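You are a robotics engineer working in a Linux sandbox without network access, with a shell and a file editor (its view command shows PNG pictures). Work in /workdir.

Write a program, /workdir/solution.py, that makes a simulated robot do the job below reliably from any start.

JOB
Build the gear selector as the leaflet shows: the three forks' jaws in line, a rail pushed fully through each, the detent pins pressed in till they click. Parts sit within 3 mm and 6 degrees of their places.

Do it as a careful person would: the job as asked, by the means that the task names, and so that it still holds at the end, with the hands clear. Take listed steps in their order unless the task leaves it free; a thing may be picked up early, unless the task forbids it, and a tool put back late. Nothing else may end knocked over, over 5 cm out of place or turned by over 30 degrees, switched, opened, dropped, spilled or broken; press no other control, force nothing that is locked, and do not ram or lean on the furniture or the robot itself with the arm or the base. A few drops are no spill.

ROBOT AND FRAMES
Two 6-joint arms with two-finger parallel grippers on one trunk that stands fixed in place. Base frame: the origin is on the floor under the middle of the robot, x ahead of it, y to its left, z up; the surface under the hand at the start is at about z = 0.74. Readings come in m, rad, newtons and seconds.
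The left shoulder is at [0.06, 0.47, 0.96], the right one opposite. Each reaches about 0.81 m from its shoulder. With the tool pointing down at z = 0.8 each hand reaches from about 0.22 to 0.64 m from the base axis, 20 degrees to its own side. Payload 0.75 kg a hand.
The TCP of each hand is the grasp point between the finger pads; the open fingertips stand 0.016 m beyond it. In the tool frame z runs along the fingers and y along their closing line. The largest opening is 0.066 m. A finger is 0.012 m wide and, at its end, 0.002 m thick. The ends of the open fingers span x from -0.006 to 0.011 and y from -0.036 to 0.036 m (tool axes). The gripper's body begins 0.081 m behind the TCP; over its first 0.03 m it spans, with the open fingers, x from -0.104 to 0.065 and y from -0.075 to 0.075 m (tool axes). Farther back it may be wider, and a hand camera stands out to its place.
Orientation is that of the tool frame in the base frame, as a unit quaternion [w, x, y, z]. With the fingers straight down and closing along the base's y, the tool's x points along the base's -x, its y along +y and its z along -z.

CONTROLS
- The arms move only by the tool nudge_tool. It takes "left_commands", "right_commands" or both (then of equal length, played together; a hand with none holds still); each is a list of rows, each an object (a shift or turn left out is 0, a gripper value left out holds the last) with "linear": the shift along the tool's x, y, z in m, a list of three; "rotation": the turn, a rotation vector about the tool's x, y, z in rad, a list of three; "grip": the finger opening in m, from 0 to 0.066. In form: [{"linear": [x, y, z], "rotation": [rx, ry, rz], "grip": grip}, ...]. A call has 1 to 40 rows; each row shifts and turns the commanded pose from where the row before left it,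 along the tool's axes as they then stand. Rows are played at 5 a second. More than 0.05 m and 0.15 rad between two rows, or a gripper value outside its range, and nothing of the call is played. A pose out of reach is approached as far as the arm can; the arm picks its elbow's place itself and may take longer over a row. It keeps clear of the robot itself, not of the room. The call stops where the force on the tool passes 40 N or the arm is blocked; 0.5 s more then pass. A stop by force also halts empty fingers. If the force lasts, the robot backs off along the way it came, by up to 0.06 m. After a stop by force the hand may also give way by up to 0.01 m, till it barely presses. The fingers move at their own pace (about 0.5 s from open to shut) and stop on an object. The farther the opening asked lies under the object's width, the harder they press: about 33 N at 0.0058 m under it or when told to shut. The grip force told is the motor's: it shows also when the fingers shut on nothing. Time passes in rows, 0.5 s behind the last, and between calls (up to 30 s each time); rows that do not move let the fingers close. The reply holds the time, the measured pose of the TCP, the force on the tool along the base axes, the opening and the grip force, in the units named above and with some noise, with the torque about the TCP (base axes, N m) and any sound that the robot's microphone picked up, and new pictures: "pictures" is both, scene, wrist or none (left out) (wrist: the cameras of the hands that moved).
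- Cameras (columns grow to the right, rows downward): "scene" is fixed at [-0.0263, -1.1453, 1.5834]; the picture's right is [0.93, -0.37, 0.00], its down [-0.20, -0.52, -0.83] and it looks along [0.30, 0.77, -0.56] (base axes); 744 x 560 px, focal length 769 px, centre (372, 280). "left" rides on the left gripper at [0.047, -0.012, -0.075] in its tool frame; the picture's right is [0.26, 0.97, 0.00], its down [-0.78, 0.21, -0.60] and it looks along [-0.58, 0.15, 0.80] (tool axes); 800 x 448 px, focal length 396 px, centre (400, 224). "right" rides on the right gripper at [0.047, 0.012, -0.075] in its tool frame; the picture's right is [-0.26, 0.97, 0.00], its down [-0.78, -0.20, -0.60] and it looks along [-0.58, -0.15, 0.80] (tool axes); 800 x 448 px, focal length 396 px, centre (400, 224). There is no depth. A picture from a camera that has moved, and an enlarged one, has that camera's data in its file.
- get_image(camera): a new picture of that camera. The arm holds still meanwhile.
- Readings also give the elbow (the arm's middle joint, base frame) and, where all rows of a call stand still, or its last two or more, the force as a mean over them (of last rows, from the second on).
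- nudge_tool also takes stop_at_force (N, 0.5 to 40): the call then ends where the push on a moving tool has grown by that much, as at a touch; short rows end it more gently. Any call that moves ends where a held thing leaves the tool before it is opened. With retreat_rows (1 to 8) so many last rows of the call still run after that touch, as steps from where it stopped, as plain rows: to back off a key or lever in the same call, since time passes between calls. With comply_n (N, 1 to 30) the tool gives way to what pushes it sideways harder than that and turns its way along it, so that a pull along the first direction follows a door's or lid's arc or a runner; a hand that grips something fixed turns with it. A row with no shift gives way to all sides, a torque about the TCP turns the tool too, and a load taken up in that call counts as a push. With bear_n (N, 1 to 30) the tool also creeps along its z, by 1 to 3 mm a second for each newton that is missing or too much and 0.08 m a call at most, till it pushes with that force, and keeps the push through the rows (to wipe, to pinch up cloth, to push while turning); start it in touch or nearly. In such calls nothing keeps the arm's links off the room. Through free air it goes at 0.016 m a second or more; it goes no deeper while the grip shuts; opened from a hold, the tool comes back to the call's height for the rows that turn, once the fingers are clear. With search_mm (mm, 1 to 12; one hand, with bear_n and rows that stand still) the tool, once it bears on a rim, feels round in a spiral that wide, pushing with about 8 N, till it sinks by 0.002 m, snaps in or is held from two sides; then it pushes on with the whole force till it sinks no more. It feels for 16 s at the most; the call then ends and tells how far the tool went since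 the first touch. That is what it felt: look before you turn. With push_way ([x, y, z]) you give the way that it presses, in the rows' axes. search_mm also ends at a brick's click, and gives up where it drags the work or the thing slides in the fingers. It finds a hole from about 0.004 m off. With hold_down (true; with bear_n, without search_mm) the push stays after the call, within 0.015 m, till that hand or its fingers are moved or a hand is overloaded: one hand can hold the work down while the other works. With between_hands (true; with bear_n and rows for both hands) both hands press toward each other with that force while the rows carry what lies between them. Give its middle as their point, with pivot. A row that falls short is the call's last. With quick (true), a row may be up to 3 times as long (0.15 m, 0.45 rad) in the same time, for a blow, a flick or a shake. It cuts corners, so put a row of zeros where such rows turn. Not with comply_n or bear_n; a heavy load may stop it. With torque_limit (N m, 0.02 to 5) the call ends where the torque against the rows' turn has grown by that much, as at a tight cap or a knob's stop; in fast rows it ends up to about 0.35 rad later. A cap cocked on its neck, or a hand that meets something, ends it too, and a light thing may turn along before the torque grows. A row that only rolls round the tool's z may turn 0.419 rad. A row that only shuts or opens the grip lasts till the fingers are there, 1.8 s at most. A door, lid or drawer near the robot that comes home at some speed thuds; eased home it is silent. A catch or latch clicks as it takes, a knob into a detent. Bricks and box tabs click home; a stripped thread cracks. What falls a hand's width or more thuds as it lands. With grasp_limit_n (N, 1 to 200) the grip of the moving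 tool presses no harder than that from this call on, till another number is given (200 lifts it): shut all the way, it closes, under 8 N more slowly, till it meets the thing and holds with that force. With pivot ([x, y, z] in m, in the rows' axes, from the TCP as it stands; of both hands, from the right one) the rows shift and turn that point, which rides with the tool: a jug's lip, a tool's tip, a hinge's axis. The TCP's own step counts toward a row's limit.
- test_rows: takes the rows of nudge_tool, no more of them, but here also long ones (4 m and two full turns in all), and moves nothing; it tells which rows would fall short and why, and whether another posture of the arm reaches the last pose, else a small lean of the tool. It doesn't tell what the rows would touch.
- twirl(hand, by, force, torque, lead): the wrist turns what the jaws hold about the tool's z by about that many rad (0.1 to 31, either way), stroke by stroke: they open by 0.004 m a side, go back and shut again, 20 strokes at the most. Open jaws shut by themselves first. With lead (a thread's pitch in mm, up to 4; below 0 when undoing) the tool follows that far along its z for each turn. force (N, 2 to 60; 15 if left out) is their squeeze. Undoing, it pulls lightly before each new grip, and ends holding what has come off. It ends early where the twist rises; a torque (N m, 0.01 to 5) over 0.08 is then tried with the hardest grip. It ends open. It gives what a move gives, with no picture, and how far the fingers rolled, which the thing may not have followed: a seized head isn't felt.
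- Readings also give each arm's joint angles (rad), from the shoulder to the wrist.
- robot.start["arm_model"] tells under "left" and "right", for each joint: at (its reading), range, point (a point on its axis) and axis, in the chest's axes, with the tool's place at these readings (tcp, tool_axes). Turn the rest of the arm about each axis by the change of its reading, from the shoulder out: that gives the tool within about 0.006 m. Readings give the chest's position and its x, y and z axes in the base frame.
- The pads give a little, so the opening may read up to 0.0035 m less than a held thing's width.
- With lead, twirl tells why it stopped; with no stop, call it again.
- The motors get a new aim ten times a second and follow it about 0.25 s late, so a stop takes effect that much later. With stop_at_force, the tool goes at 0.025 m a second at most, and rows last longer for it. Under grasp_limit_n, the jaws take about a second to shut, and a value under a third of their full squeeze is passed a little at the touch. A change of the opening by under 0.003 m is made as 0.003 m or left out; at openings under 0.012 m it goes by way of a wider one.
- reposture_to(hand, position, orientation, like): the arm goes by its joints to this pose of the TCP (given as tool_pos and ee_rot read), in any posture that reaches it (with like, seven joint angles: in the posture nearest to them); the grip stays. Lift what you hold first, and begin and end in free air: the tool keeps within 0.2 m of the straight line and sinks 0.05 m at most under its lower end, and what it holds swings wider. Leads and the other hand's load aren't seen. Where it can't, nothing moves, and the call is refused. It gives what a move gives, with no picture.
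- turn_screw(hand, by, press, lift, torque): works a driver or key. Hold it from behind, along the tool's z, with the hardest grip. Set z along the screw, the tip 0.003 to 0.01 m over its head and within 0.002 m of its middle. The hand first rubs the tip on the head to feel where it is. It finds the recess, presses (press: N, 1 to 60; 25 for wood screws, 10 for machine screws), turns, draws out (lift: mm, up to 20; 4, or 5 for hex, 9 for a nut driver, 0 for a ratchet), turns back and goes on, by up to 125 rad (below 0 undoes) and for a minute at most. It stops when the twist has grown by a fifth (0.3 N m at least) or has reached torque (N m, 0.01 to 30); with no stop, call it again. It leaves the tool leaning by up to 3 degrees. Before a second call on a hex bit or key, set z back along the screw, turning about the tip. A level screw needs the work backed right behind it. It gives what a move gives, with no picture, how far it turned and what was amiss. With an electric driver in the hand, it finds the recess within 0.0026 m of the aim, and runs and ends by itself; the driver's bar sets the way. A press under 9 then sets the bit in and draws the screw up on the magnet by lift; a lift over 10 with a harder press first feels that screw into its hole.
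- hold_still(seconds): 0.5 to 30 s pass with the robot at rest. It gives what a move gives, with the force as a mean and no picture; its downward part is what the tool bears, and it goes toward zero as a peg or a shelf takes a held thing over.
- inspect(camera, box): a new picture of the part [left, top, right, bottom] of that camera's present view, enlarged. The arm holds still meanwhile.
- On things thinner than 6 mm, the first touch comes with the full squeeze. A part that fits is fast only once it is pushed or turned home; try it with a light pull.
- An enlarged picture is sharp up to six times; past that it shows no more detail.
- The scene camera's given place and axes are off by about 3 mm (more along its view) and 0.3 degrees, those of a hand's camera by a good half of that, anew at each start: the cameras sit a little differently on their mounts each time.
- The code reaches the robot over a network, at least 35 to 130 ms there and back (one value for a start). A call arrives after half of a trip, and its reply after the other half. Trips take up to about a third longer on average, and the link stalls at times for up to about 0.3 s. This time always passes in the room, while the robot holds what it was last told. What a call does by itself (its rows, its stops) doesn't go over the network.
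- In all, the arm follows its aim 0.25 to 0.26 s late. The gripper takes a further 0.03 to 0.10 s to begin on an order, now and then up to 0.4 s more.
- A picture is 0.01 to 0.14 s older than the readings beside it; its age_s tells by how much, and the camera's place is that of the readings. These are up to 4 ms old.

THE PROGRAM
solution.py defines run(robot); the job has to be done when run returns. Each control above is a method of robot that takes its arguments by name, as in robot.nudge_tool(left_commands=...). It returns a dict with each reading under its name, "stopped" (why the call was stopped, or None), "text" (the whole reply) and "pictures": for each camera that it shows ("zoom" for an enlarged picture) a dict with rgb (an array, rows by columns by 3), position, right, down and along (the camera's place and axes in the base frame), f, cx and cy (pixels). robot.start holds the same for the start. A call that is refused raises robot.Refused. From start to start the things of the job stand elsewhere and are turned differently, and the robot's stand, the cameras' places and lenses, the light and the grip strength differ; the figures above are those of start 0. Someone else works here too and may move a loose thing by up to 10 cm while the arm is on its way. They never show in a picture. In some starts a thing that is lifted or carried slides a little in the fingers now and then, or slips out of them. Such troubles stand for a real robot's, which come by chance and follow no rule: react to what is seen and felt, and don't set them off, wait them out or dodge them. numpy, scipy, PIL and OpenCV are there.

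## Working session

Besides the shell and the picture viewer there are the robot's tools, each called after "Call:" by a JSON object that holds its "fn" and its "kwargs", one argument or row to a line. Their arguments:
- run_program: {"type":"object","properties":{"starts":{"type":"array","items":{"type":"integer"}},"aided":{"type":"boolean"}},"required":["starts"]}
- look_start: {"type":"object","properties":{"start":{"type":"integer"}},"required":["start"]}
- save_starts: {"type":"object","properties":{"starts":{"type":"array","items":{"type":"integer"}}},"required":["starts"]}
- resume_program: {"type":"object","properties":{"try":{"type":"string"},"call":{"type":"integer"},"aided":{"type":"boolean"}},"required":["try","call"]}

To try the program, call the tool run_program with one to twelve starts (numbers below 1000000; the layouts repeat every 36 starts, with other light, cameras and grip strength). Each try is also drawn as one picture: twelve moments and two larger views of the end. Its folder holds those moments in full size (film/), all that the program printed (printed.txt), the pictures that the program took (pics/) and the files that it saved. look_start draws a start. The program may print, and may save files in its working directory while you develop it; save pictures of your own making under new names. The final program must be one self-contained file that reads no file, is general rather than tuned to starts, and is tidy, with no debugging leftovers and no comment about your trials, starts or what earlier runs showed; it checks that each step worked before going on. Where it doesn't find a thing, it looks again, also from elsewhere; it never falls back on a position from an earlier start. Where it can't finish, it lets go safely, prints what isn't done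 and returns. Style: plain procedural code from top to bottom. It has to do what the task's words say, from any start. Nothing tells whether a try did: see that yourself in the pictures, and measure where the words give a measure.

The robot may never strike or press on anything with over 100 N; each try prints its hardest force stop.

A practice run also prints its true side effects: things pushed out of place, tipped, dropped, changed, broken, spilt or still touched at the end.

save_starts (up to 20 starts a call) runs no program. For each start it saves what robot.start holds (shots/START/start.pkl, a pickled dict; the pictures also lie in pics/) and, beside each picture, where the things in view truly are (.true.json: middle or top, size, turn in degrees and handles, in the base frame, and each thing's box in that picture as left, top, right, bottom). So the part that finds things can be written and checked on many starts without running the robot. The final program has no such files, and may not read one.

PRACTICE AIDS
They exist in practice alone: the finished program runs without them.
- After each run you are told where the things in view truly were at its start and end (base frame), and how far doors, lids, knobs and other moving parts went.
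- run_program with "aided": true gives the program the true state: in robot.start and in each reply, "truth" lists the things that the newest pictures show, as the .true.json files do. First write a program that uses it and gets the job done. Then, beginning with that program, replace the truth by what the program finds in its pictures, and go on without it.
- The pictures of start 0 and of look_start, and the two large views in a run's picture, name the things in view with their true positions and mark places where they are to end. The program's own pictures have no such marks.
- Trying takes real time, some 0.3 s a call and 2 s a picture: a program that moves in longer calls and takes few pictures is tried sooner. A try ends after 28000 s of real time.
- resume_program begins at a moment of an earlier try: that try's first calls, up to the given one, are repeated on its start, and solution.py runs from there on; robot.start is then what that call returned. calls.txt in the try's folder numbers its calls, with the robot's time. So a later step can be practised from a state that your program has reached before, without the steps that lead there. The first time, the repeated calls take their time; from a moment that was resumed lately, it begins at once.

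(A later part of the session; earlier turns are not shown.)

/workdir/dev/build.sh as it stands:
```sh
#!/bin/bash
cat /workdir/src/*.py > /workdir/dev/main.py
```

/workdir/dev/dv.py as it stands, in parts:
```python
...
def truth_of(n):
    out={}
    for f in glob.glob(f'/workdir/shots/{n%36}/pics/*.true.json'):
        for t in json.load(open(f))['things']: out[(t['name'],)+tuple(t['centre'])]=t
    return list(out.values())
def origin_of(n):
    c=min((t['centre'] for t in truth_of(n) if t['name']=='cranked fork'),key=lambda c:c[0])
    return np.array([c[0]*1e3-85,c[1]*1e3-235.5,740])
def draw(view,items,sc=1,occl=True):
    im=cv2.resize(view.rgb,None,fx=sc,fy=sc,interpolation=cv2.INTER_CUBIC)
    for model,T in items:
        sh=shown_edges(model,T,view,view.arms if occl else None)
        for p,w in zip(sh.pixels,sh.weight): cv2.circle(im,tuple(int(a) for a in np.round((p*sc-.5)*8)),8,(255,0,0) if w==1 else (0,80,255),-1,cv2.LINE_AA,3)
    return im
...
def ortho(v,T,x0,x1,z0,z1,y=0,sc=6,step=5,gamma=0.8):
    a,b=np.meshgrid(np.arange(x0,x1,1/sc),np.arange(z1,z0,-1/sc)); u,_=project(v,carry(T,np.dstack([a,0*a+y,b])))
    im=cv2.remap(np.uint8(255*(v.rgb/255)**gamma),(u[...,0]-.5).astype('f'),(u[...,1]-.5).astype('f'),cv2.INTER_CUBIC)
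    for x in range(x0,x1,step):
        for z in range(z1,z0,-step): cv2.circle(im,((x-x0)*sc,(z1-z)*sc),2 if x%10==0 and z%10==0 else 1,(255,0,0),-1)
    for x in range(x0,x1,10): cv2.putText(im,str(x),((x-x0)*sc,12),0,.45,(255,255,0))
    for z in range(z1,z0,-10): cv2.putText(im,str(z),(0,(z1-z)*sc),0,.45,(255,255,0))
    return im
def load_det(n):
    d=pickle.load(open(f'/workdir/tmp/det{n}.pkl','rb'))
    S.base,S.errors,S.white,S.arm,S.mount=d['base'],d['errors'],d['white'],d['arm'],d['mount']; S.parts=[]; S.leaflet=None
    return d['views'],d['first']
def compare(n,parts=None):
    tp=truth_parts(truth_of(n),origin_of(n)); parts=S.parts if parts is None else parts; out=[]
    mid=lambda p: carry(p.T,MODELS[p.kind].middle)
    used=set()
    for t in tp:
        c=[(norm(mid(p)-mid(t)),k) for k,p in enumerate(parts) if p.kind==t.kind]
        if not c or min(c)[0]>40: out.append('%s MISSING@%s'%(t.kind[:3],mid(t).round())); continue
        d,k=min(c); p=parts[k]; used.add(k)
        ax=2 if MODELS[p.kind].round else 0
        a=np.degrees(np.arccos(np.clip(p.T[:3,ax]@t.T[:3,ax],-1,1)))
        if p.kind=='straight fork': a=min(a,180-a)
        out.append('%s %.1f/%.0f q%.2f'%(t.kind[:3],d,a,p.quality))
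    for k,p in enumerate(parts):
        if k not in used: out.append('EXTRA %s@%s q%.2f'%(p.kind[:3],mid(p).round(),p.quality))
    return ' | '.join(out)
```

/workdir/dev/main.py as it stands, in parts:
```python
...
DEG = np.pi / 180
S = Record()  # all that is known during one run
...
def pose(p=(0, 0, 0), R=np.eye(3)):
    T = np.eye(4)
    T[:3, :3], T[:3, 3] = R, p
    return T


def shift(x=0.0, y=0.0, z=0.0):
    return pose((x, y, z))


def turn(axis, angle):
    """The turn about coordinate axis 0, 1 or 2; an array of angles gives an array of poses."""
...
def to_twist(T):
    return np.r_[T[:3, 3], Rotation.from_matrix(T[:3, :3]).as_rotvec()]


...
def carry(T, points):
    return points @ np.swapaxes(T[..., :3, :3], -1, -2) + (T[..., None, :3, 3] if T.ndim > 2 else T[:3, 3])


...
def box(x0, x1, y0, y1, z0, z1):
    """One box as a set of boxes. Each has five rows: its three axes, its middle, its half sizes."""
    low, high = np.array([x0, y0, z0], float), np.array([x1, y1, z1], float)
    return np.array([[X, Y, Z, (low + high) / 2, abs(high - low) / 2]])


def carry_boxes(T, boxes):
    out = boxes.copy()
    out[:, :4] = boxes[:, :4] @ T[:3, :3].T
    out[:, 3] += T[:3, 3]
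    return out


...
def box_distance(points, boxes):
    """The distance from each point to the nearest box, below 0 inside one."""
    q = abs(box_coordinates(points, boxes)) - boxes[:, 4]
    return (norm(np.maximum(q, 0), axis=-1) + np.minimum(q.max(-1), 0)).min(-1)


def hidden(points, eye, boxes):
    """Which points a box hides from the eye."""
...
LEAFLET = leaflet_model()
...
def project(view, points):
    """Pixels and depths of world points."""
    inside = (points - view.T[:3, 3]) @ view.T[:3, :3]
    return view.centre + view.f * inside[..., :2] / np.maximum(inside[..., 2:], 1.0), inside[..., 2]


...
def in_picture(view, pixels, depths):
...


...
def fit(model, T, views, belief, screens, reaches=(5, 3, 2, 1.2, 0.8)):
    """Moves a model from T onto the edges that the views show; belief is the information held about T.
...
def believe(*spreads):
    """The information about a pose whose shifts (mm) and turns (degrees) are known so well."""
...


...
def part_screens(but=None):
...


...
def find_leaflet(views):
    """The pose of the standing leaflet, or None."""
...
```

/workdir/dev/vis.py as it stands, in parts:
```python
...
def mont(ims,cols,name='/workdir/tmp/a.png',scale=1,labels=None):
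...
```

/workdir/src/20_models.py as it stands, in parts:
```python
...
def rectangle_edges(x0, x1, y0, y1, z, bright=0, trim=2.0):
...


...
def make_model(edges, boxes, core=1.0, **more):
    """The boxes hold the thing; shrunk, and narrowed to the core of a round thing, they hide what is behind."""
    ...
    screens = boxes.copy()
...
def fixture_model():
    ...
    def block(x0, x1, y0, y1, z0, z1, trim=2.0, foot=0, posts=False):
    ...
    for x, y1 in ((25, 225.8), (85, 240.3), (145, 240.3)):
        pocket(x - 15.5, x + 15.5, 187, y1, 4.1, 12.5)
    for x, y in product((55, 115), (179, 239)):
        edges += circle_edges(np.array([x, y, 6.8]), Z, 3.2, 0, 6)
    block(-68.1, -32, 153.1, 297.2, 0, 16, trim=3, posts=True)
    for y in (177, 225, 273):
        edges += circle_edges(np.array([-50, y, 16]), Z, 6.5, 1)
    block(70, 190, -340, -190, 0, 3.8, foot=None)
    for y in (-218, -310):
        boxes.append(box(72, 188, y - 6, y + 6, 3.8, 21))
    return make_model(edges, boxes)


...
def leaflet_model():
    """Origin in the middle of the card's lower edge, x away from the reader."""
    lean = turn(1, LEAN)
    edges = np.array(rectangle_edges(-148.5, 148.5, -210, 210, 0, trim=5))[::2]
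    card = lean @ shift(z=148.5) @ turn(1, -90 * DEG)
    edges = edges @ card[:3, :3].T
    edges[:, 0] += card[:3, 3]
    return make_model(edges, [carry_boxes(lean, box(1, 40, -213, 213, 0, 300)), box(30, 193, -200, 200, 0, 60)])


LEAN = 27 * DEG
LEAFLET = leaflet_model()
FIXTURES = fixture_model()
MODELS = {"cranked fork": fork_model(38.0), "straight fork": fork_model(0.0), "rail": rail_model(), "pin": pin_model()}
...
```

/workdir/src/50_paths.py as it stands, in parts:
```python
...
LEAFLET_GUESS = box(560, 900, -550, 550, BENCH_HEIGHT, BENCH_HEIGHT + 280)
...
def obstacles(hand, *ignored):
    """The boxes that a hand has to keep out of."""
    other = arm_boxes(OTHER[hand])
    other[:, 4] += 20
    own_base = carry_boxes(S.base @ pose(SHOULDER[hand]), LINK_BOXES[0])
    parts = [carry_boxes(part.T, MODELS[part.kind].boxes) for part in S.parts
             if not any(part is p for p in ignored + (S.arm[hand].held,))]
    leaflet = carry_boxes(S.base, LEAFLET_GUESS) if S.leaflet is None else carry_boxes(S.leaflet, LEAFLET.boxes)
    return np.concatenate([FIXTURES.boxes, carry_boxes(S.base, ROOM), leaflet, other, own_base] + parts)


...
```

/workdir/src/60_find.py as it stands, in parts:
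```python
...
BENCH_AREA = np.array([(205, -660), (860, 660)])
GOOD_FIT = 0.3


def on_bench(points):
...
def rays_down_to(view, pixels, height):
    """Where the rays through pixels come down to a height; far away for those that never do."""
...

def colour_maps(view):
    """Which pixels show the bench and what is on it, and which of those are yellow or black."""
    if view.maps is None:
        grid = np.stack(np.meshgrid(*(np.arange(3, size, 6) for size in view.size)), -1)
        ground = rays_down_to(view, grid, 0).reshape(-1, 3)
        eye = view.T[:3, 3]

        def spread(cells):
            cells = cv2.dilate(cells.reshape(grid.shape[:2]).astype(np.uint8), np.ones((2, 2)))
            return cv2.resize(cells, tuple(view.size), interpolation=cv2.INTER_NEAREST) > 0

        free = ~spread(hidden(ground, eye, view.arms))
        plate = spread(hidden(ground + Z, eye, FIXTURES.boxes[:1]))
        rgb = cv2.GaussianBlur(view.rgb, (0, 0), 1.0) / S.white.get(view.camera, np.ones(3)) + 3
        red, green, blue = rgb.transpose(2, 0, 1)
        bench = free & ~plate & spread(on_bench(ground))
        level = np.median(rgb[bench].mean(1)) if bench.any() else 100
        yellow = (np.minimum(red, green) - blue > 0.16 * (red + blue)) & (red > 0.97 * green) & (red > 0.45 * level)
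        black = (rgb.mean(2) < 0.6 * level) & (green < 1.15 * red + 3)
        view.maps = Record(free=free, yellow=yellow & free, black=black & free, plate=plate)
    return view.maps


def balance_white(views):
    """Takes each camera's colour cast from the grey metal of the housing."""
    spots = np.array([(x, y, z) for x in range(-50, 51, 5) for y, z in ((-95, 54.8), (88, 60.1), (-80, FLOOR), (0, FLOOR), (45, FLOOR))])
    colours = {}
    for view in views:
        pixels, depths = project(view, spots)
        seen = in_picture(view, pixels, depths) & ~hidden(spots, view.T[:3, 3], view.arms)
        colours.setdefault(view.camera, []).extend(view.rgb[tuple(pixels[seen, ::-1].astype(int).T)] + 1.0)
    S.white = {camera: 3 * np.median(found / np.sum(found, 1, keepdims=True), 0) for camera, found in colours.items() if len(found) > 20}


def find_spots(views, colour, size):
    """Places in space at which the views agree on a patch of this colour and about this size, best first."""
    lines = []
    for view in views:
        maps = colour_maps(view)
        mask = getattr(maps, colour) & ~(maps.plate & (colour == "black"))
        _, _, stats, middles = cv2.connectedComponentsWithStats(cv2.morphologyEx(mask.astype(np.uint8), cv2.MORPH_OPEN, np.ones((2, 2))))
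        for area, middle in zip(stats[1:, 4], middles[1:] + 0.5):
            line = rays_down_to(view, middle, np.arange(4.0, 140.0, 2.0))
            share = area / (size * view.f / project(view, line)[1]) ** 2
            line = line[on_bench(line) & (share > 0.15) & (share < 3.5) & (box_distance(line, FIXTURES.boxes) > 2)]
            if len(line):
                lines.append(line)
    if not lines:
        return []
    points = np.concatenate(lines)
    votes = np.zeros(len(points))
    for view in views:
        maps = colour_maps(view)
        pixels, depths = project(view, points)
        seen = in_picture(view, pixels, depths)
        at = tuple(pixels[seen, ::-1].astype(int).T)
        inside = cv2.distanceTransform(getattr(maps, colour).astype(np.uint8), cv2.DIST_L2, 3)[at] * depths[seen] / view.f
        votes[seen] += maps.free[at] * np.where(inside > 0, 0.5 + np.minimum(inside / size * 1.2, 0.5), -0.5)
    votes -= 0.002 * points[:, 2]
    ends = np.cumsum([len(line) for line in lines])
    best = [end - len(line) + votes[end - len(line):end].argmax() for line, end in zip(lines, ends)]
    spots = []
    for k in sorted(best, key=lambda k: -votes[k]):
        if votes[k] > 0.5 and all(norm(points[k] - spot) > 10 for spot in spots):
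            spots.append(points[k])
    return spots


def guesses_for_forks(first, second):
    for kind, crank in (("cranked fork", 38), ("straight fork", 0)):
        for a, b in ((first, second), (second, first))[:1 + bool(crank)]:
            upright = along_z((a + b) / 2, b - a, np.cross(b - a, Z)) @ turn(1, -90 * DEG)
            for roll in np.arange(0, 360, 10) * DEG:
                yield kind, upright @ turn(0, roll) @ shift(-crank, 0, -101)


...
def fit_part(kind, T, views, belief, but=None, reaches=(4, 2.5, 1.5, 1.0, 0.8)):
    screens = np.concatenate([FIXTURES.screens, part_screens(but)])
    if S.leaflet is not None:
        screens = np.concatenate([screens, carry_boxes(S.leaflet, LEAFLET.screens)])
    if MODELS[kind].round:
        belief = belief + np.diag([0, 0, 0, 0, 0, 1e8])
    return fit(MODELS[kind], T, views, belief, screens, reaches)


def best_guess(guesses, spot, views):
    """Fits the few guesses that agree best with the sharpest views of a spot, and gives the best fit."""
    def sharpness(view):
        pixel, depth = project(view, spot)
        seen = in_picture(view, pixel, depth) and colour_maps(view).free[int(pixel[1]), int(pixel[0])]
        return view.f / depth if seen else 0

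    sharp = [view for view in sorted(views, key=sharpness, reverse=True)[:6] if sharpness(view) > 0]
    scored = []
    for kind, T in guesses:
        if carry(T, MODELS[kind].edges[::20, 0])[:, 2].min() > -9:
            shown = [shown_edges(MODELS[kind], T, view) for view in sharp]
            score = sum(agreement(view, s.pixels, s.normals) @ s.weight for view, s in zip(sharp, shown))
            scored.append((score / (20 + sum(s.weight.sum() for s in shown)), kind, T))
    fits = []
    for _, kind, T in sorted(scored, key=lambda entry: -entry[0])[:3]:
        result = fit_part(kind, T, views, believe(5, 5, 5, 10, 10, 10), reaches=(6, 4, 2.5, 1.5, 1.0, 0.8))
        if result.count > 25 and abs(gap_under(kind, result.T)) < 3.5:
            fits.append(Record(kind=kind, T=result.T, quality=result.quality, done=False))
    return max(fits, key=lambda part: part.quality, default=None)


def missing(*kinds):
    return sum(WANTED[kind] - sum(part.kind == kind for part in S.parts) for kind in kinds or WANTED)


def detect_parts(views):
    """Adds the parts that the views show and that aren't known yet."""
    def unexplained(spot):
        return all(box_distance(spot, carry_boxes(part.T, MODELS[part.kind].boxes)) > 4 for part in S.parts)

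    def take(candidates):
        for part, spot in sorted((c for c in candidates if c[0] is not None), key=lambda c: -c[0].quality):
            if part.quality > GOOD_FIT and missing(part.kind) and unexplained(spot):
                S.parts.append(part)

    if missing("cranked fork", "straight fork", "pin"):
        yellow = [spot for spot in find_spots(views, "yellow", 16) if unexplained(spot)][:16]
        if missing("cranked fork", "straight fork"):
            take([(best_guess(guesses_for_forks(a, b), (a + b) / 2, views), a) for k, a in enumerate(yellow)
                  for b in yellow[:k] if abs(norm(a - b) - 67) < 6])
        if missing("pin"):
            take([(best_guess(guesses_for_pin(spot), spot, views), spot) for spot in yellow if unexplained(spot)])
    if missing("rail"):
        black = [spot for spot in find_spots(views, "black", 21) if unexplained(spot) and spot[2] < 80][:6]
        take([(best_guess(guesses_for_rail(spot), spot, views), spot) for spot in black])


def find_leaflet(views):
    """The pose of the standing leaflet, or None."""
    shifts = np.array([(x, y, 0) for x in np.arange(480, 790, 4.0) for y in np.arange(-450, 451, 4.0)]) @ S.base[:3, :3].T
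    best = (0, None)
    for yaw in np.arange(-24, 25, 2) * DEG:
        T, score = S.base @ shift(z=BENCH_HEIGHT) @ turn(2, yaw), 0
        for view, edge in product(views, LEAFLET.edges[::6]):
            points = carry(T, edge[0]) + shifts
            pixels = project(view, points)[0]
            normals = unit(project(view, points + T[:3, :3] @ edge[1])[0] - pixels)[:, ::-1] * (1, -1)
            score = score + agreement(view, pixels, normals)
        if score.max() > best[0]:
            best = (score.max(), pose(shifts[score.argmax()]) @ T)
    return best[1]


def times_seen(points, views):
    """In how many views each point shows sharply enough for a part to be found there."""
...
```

View /workdir/tmp/a.png

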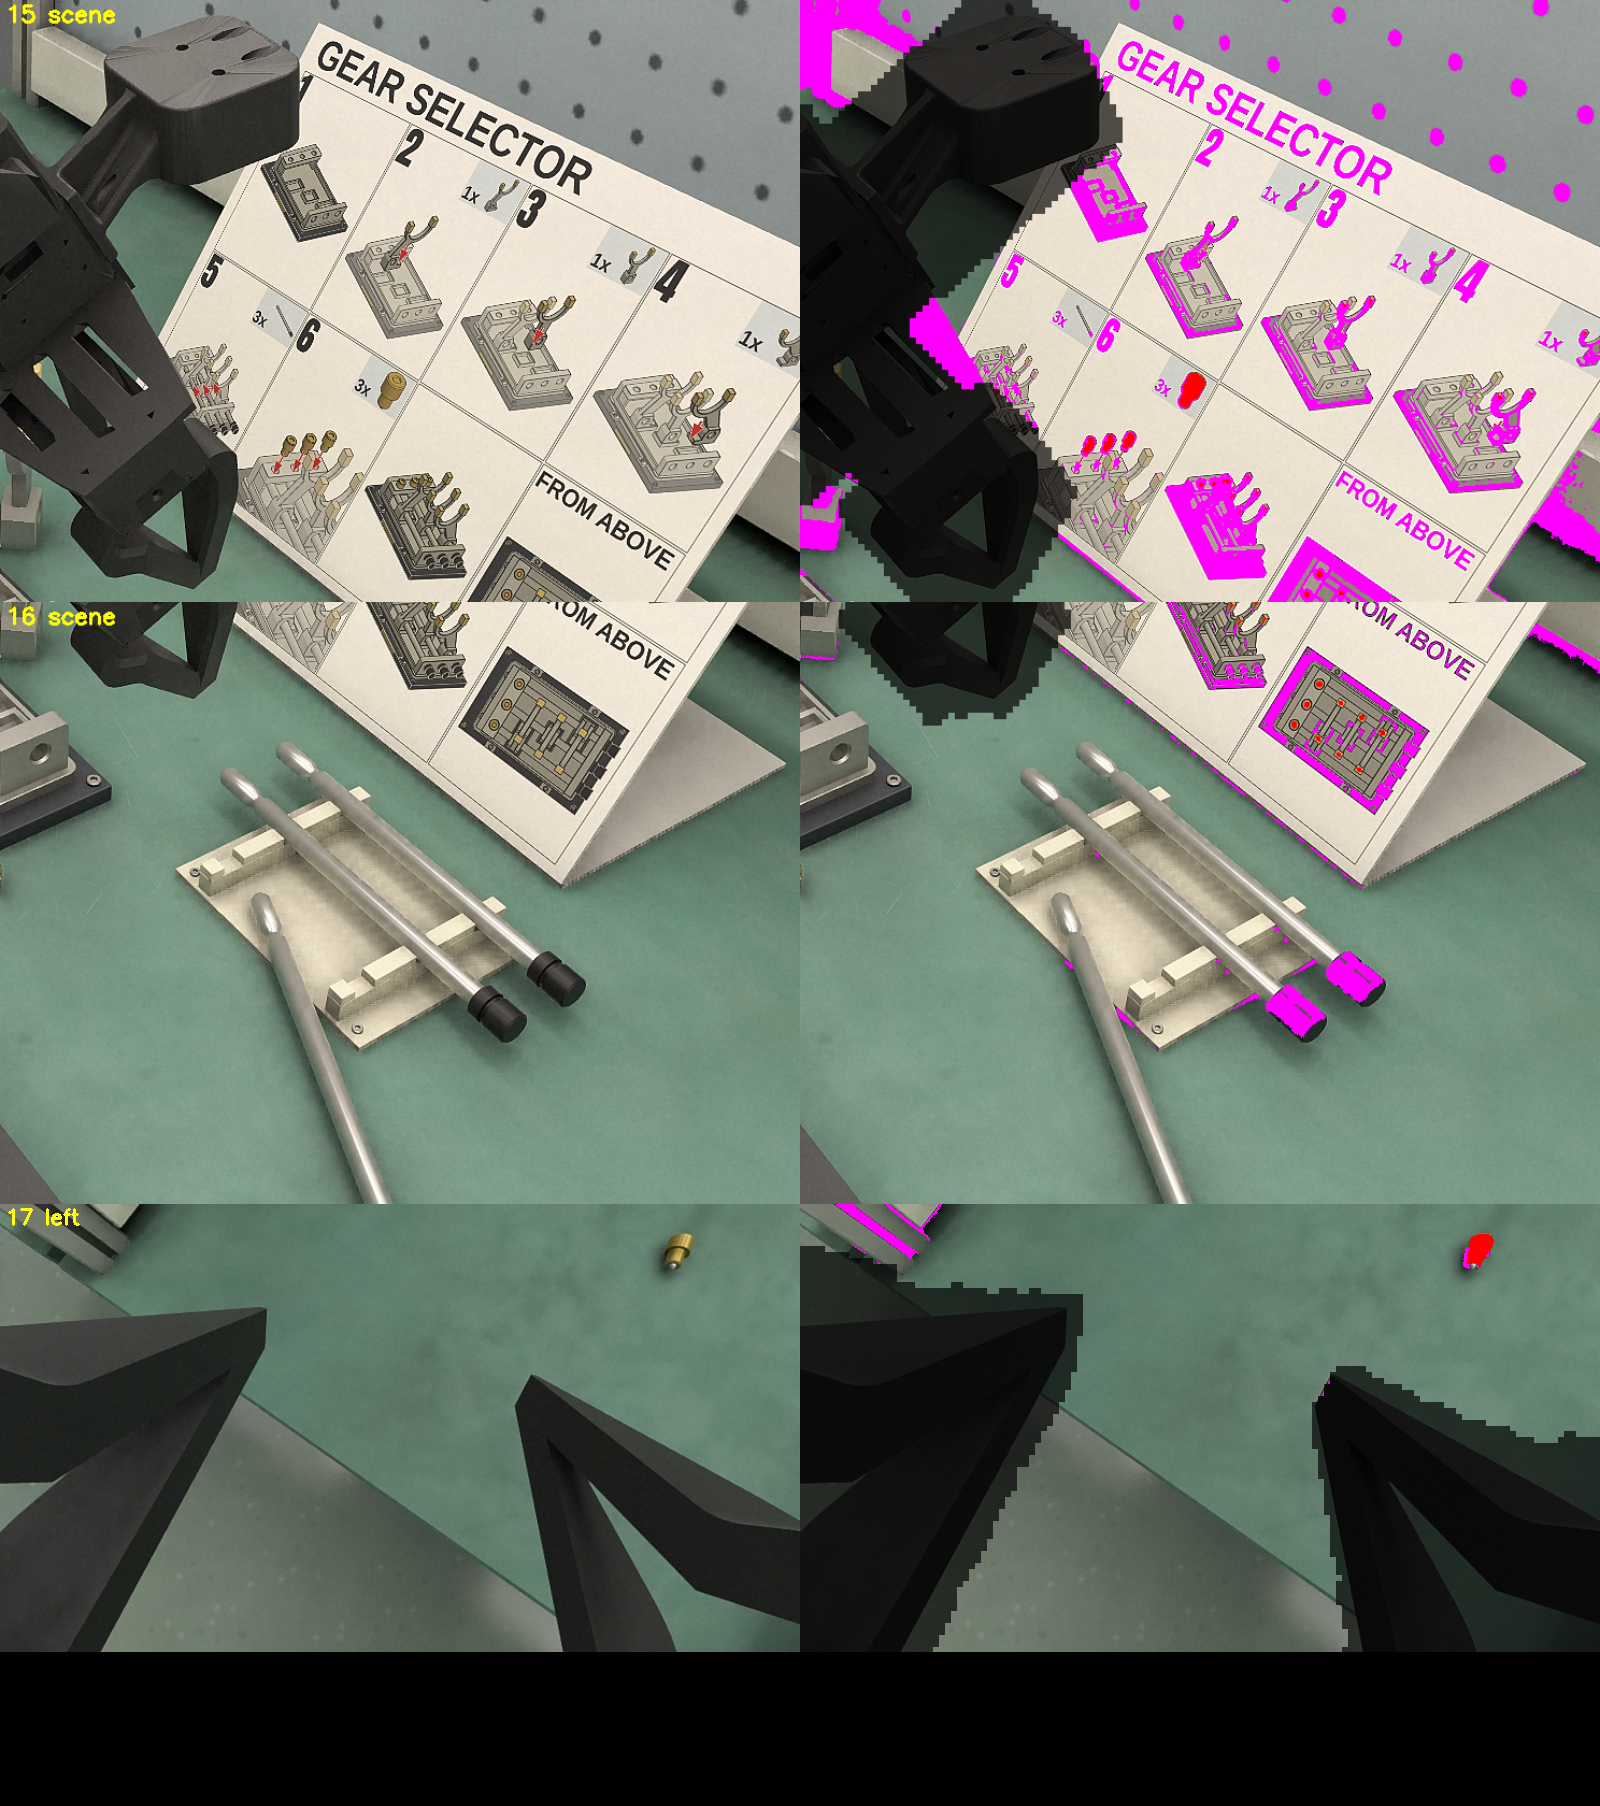

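```bash
cd /workdir; cat >> dev/dv.py <<'EOF'
LEAF={0:(0.775,-0.036,-83),8:(0.774,-0.133,-77),10:(0.739,-0.107,-102),14:(0.751,-0.191,-89),21:(0.658,-0.267,-91),29:(0.727,-0.236,-92),4:(0.786,-0.16,-103),5:(0.75,-0.128,-90),12:(0.735,0.132,-98),20:(0.743,0.036,-92)}
def true_leaflet(n):
    x,y,a=LEAF[n%36]; return pose(np.array([x*1e3,y*1e3,740])-origin_of(n))@turn(2,(a+90)*DEG)@shift(-96)
EOF
cat > dev/t21.py <<'EOF'
from dv import *
ims=[]
for n in (0,8,10,14,21,29):
    views,first=load_det(n)
    t0=time.process_time(); T=find_leaflet(views[:1]); t1=time.process_time()
    r=fit(LEAFLET,T,views[:first],believe(20,20,1,.3,.3,5),np.zeros((0,5,3)),(12,8,5,3,2))
    print(n,'%.1f %.1f'%(t1-t0,time.process_time()-t1),to_twist(inv(true_leaflet(n))@T)*[1,1,1,57,57,57],to_twist(inv(true_leaflet(n))@r.T)*[1,1,1,57,57,57],r.quality,r.count)
    ims.append(draw(views[0],[(LEAFLET,r.T)]))
mont(ims,3,scale=.8)
EOF
cd dev; python t21.py; python - <<'EOF'
import sys; sys.path.insert(0,'/workdir/dev')
from dv import *
print(sorted({t['name'] for n in range(36) for t in truth_of(n)}))
EOF
```

```text
0 2.7 0.1 [12.95  5.32 -0.06  0.   -0.   -0.96] [0.02 0.33 5.36 0.05 2.7  0.04] 0.7647369426135353 1047.0
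8 2.8 0.1 [ 2.91 -3.17  0.88 -0.01 -0.   -0.8 ] [-0.6  -1.19  5.29  0.05  2.86  0.26] 0.690708545991698 1156.0
10 3.0 0.1 [18.32 -5.9  -0.22  0.    0.01 -0.3 ] [10.66 -6.15  0.46 -0.52  2.84 -0.56] 0.5572295502389512 1171.0
14 2.7 0.1 [ 1.32 -5.27  2.43 -0.   -0.01 -0.81] [-0.61  0.56  4.99  0.09  2.8  -0.03] 0.7493797283251656 1204.0
21 2.7 0.1 [ 4.06 -3.02  0.38  0.   -0.01 -0.97] [ 1.   -1.37  5.    0.09  2.47  0.61] 0.6724219001109047 936.0
29 2.6 0.1 [ 1.24 -2.64  1.16  0.   -0.02 -0.01] [-0.76 -0.74  5.35  0.04  2.86 -0.12] 0.7423596302734149 1111.0
['cranked fork', 'detent pin', 'leaflet', 'shift rail', 'straight fork']
```

View /workdir/tmp/a.png

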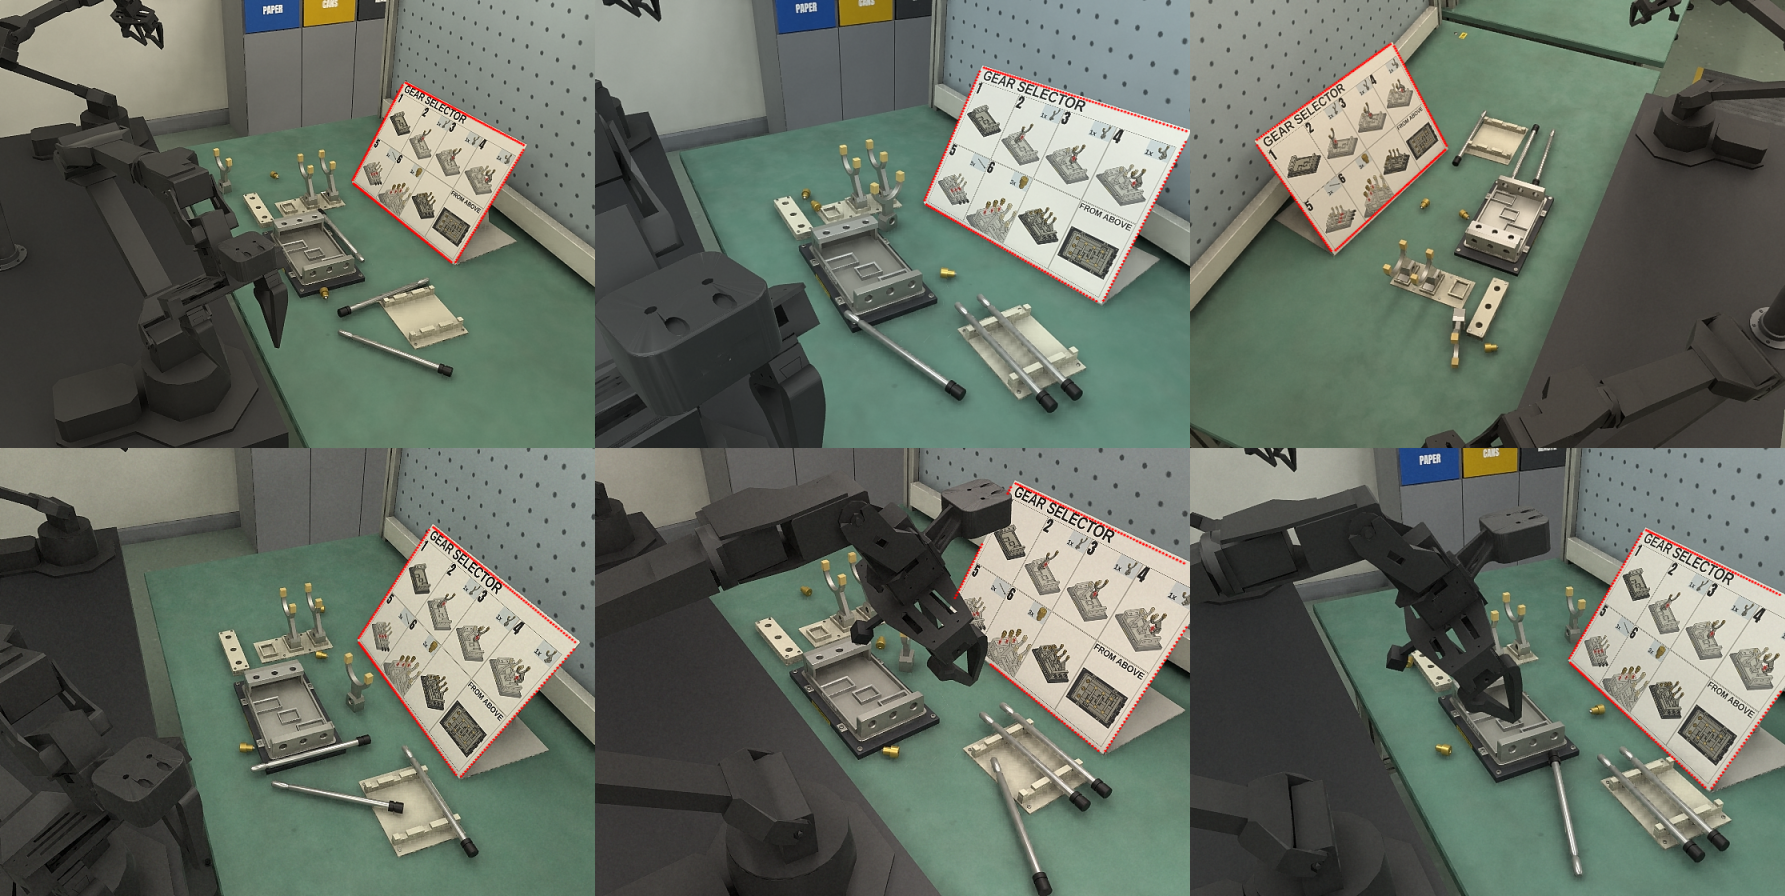

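```bash
cd /workdir; cat > dev/t22.py <<'EOF'
from dv import *
views,first=load_det(0)
c=np.array([130,-265,10.])
sc=[(v.f/project(v,c)[1] if in_picture(v,*project(v,c)) and not hidden(c[None],v.T[:3,3],v.arms)[0] else 0,k) for k,v in enumerate(views)]
print(sorted(sc)[::-1][:6])
ims=[]
for s,k in sorted(sc)[::-1][:2]:
    v=views[k]; print(k,v.camera,v.T[:3,3],v.placed)
    for z in (4,21):
        ims.append(ortho(v,shift(z=z)@turn(0,-np.pi/2),50,210,-350,-180,sc=4,step=10))
mont(ims,2)
EOF
cd dev; python t22.py
```

```text
[(np.float64(1.6236064422009957), 16), (np.float64(1.3541110782807768), 24), (np.float64(1.197287366118514), 21), (np.float64(1.1009549213256653), 10), (np.float64(1.0888566273884361), 11), (np.float64(1.0269796699493814), 7)]
16 scene [ -444.11 -1033.65   844.79] True
24 right [ 121.99 -150.54  347.2 ] True
```

View /workdir/tmp/a.png

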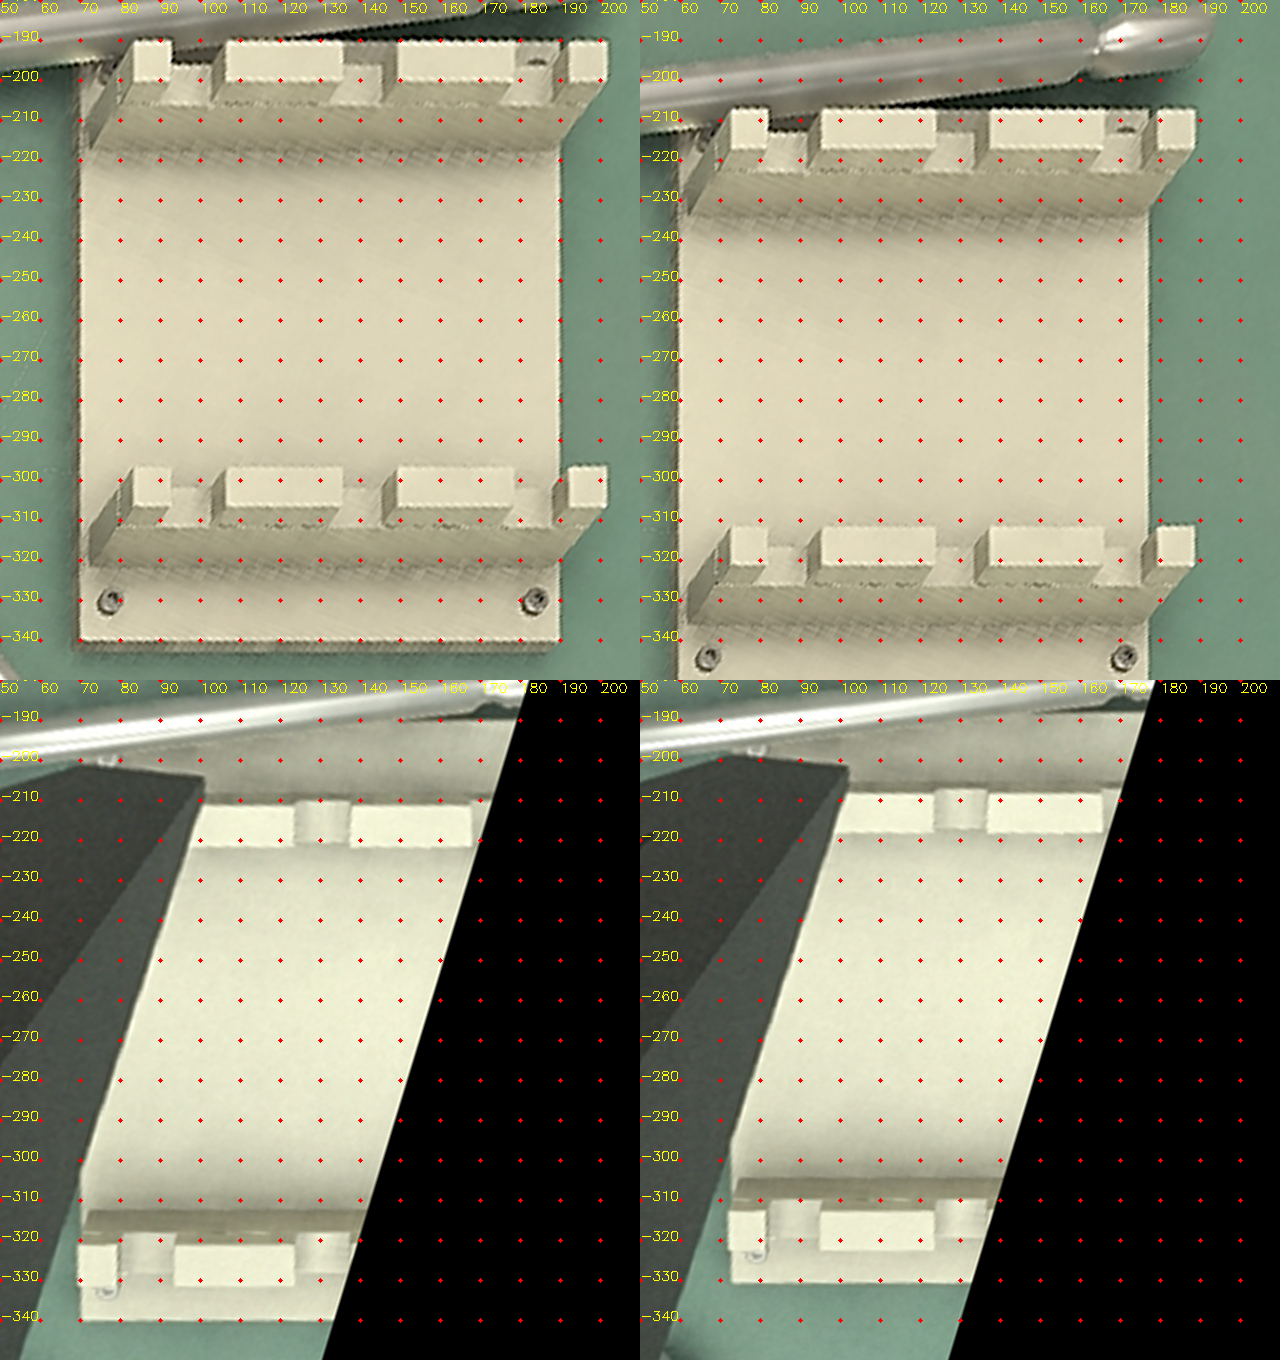

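```bash
cd /workdir; python - <<'EOF'
import re
p='src/20_models.py'; s=open(p).read()
s=s.replace("""    for y in (-218, -310):
        boxes.append(box(72, 188, y - 6, y + 6, 3.8, 21))
""","""    for y in (-213, -317.3):
        boxes.append(box(72, 188, y - 5, y + 5, 3.8, 16))
        for x0, x1 in ((72, 81.2), (94.8, 123.2), (136.8, 165.2), (178.8, 188)):
            block(x0, x1, y - 5, y + 5, 16, 21.3, trim=1, foot=None)
""")
s=s.replace("""    edges = np.array(rectangle_edges(-148.5, 148.5, -210, 210, 0, trim=5))[::2]
    card = lean @ shift(z=148.5) @ turn(1, -90 * DEG)""","""    edges = np.array(rectangle_edges(0, 305, -213, 213, 0, bright=-1, trim=5))[::2]
    card = lean @ turn(1, -90 * DEG)""")
s=s.replace("""    edges[:, 0] += card[:3, 3]
    return make_model(edges, [carry_boxes(lean, box(1, 40, -213, 213, 0, 300)), box(30, 193, -200, 200, 0, 60)])


LEAN = 27 * DEG
""","""    return make_model(edges, [carry_boxes(lean, box(0, 40, -215, 215, 0, 307)), box(30, 195, -215, 215, 0, 60)])


""").replace("lean = turn(1, LEAN)","lean = turn(1, 30 * DEG)")
open(p,'w').write(s)
EOF
dev/build.sh; cd dev; python t21.py; python - <<'EOF'
import sys; sys.path.insert(0,'/workdir/dev')
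from dv import *
for n in range(36):
    for t in truth_of(n):
        if t['name']=='leaflet': print(n,t['centre'],t['size'],t['yaw'])
EOF
```

```text
0 2.8 0.1 [ 1.04  6.78 -0.06  0.   -0.   -0.96] [ 1.53  2.91  4.11 -0.46  0.19 -0.56] 0.744045527737125 1039.0
8 2.9 0.1 [-0.11  1.62  0.88 -0.01 -0.   -0.8 ] [ 1.57  1.16  3.61 -0.54  0.36 -0.5 ] 0.6005520268586564 1145.0
10 2.9 0.1 [ 1.84 -5.22 -0.21  0.    0.01  1.69] [ 1.38 -2.29  4.88  0.56  0.8   0.98] 0.7013144432598495 1174.0
14 2.9 0.1 [-2.56  2.79  2.43 -0.   -0.01 -0.81] [ 0.22  2.52  4.23 -0.48  0.38 -0.61] 0.6352129092514909 1198.0
21 2.9 0.1 [ 3.92  4.97  0.38  0.   -0.01  1.02] [ 2.5  -0.29  3.59 -0.49 -0.08  0.04] 0.5858810735497005 924.0
29 2.9 0.1 [ 1.1   1.36  1.16  0.   -0.02 -0.01] [ 0.49  0.46  4.24 -0.29  0.31 -0.49] 0.6474722377531164 1103.0
5 [0.75, -0.128, 0.873] [0.42, 0.193, 0.265] -90.0
10 [0.739, -0.107, 0.873] [0.42, 0.193, 0.265] -102.0
12 [0.735, 0.132, 0.873] [0.42, 0.193, 0.265] -98.0
20 [0.743, 0.036, 0.873] [0.42, 0.193, 0.265] -92.0
21 [0.658, -0.267, 0.873] [0.42, 0.193, 0.265] -91.0
26 [0.736, -0.114, 0.873] [0.42, 0.193, 0.265] -89.0
29 [0.727, -0.236, 0.873] [0.42, 0.193, 0.265] -92.0
33 [0.738, -0.076, 0.873] [0.42, 0.193, 0.265] -93.0
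34 [0.73, 0.043, 0.873] [0.42, 0.193, 0.265] -93.0
```

```bash
cd /workdir; python - <<'EOF'
p='src/20_models.py'; s=open(p).read()
s=s.replace("""    edges = np.array(rectangle_edges(0, 305, -213, 213, 0, bright=-1, trim=5))[::2]
    card = lean @ turn(1, -90 * DEG)
    edges = edges @ card[:3, :3].T
""","""    card = lean @ turn(1, -90 * DEG)
    edges = np.array(rectangle_edges(6, 303, -210, 210, 2, bright=-1, trim=5))[::2] @ card[:3, :3].T
""").replace("box(0, 40, -215, 215, 0, 307)), box(30, 195, -215, 215, 0, 60)","box(-3, 40, -213, 213, 0, 306)), box(30, 195, -213, 213, 0, 60)")
open(p,'w').write(s)
p='src/60_find.py'; s=open(p).read()
a=s.index('def colour_maps'); b=s.index('def balance_white')
s=s[:a]+'''def colour_maps(view):
    """Which pixels show the bench and what is on it, and which of those are yellow or black."""
    if view.maps is None:
        grid = np.stack(np.meshgrid(*(np.arange(3, size, 6) for size in view.size)), -1)
        ground = rays_down_to(view, grid, 0).reshape(-1, 3)

        def covered(boxes):
            cells = hidden(ground + Z, view.T[:3, 3], boxes).reshape(grid.shape[:2]).astype(np.uint8)
            return cv2.resize(cv2.dilate(cells, np.ones((3, 3))), tuple(view.size), interpolation=cv2.INTER_NEAREST) > 0

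        free, plate = ~covered(view.arms), covered(FIXTURES.boxes[:1])
        rgb = cv2.GaussianBlur(view.rgb, (0, 0), 1.0) / S.white.get(view.camera, np.ones(3)) + 3
        red, green, blue = rgb.transpose(2, 0, 1)
        bench = free & (green > 1.1 * red) & (green > 0.95 * blue)
        level = np.median(rgb[bench].mean(1)) if bench.any() else 100
        yellow = (np.minimum(red, green) - blue > 0.16 * (red + blue)) & (red > 0.97 * green) & (red > 0.45 * level)
        black = (rgb.mean(2) < 0.6 * level) & (green < 1.2 * red + 3)
        view.maps = Record(free=free, yellow=yellow & free, black=black & free, plate=plate)
    return view.maps


'''+s[b:]
a=s.index('def find_spots'); b=s.index('def guesses_for_forks')
s=s[:a]+'''def find_spots(views, colour, size):
    """Places in space at which the views agree on a patch of this colour and about this size, best first."""
    lines, screens = [], all_screens()
    for view in views:
        maps = colour_maps(view)
        mask = getattr(maps, colour) & ~(maps.plate & (colour == "black"))
        _, _, stats, middles = cv2.connectedComponentsWithStats(cv2.morphologyEx(mask.astype(np.uint8), cv2.MORPH_OPEN, np.ones((2, 2))))
        for area, middle in zip(stats[1:, 4], middles[1:] + 0.5):
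            line = rays_down_to(view, middle, np.arange(3.0, 130.0, 2.0))
            share = area / (size * view.f / project(view, line)[1]) ** 2
            line = line[on_bench(line) & (share > 0.15) & (share < 3.5)]
            line = line[~hidden(line, view.T[:3, 3], screens)]
            if len(line):
                lines.append(line)
    if not lines:
        return []
    points = np.concatenate(lines)
    votes = -0.004 * abs(points[:, 2] - 9)
    for view in views:
        maps = colour_maps(view)
        pixels, depths = project(view, points)
        seen = in_picture(view, pixels, depths)
        seen[seen] = ~hidden(points[seen], view.T[:3, 3], screens)
        at = tuple(pixels[seen, ::-1].astype(int).T)
        inside = cv2.distanceTransform(getattr(maps, colour).astype(np.uint8), cv2.DIST_L2, 3)[at] * depths[seen] / view.f
        votes[seen] += maps.free[at] * np.where(inside > 0, 0.5 + np.minimum(1.2 * inside / size, 0.5), -0.7)
    ends = np.cumsum([len(line) for line in lines])
    best = [end - len(line) + votes[end - len(line):end].argmax() for line, end in zip(lines, ends)]
    spots = []
    for k in sorted(best, key=lambda k: -votes[k]):
        if (votes[k] > 0.5 and all(norm(points[k] - spot) > 10 for spot in spots) and box_distance(points[k], screens) > 2.5
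                and box_distance(points[k], leaflet_boxes()) > 15):
            spots.append(points[k])
    return spots


def leaflet_boxes():
    return carry_boxes(S.base, LEAFLET_GUESS) if S.leaflet is None else carry_boxes(S.leaflet, LEAFLET.boxes)


def all_screens(but=None):
    leaflet = [] if S.leaflet is None else [leaflet_boxes()]
    return np.concatenate([FIXTURES.screens, part_screens(but)] + leaflet)


'''+s[b:]
s=s.replace("""    screens = np.concatenate([FIXTURES.screens, part_screens(but)])
    if S.leaflet is not None:
        screens = np.concatenate([screens, carry_boxes(S.leaflet, LEAFLET.screens)])
    if MODELS""","    if MODELS").replace("belief, screens, reaches)\n\n\ndef best","belief, all_screens(but), reaches)\n\n\ndef best")
s=s.replace("""    fits = []
    for _, kind, T in sorted(scored, key=lambda entry: -entry[0])[:3]:
        result = fit_part(kind, T, views, believe(5, 5, 5, 10, 10, 10), reaches=(6, 4, 2.5, 1.5, 1.0, 0.8))
""","""    fits, tried = [], []
    for _, kind, T in sorted(scored, key=lambda entry: -entry[0]):
        if len(tried) == 6 or any(kind == other and norm(to_twist(inv(U) @ T)[3:]) < APART[kind] for other, U in tried):
            continue
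        tried.append((kind, T))
        result = fit_part(kind, T, sharp, believe(4, 4, 4, 8, 8, 8), reaches=(5, 3.5, 2.5, 1.5, 1.0, 0.8))
""").replace("GOOD_FIT = 0.3\n","GOOD_FIT = 0.35\nAPART = {\"cranked fork\": 15 * DEG, \"straight fork\": 15 * DEG, \"rail\": 3 * DEG, \"pin\": 40 * DEG}\n")
s=s.replace("""            if part.quality > GOOD_FIT and missing(part.kind) and unexplained(spot):
""","""            LOGGER(part, spot)
            if part.quality > GOOD_FIT and missing(part.kind) and unexplained(spot) and unexplained(middle_of(part)):
""").replace("def missing(","def middle_of(part):\n    return carry(part.T, MODELS[part.kind].middle)\n\n\nLOGGER = lambda *a: None\n\n\ndef missing(")
s=s.replace("for spot in yellow if unexplained(spot)])","for spot in yellow if unexplained(spot) and spot[2] < 80])")
s=s.replace("""    return best[1]


def times_seen""","""    result = fit(LEAFLET, best[1], views, believe(20, 20, 0.3, 0.05, 0.05, 5), FIXTURES.screens, (10, 7, 5, 3))
    return result.T if result.quality > GOOD_FIT else None


def times_seen""").replace("for view, edge in product(views, LEAFLET.edges[::6]):","for view, edge in product(views[:1], LEAFLET.edges[::6]):")
open(p,'w').write(s)
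p='src/50_paths.py'; s=open(p).read()
s=s.replace("""    leaflet = carry_boxes(S.base, LEAFLET_GUESS) if S.leaflet is None else carry_boxes(S.leaflet, LEAFLET.boxes)
""","").replace("ROOM), leaflet, other","ROOM), leaflet_boxes(), other")
open(p,'w').write(s)
EOF
dev/build.sh; cat > dev/t19.py <<'EOF'
from dv import *
V='-v' in sys.argv
if V: M.LOGGER=lambda p,s: print('   cand',p.kind,s.round(),middle_of(p).round(),'%.2f'%p.quality)
for n in map(int,[a for a in sys.argv[1:] if a!='-v']):
    views,first=load_det(n); S.leaflet=find_leaflet(views[:first]); print(to_twist(inv(true_leaflet(n))@S.leaflet)*[1,1,1,57,57,57])
    t0=time.process_time(); detect_parts(views[:first]); print(n,'first %.0fs'%(time.process_time()-t0),compare(n))
    S.parts=[]
    t0=time.process_time(); detect_parts(views); print(n,'all %.0fs'%(time.process_time()-t0),compare(n))
EOF
cd dev; export OMP_NUM_THREADS=1 OPENBLAS_NUM_THREADS=1; (python t19.py 0 8 10 > ../tmp/o1 2>&1 & python t19.py 14 21 29 > ../tmp/o2 2>&1; wait); cat ../tmp/o1 ../tmp/o2
```

```text
Traceback (most recent call last):
  File "/workdir/dev/t19.py", line 5, in <module>
    views,first=load_det(n); S.leaflet=find_leaflet(views[:first]); print(to_twist(inv(true_leaflet(n))@S.leaflet)*[1,1,1,57,57,57])
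                                                                                   ~~~~~~~~~~~~~~~~~~~~^~~~~~~~~~
ValueError: matmul: Input operand 1 does not have enough dimensions (has 0, gufunc core with signature (n?,k),(k,m?)->(n?,m?) requires 1)
Traceback (most recent call last):
  File "/workdir/dev/t19.py", line 5, in <module>
    views,first=load_det(n); S.leaflet=find_leaflet(views[:first]); print(to_twist(inv(true_leaflet(n))@S.leaflet)*[1,1,1,57,57,57])
                                                                                   ~~~~~~~~~~~~~~~~~~~~^~~~~~~~~~
ValueError: matmul: Input operand 1 does not have enough dimensions (has 0, gufunc core with signature (n?,k),(k,m?)->(n?,m?) requires 1)
```

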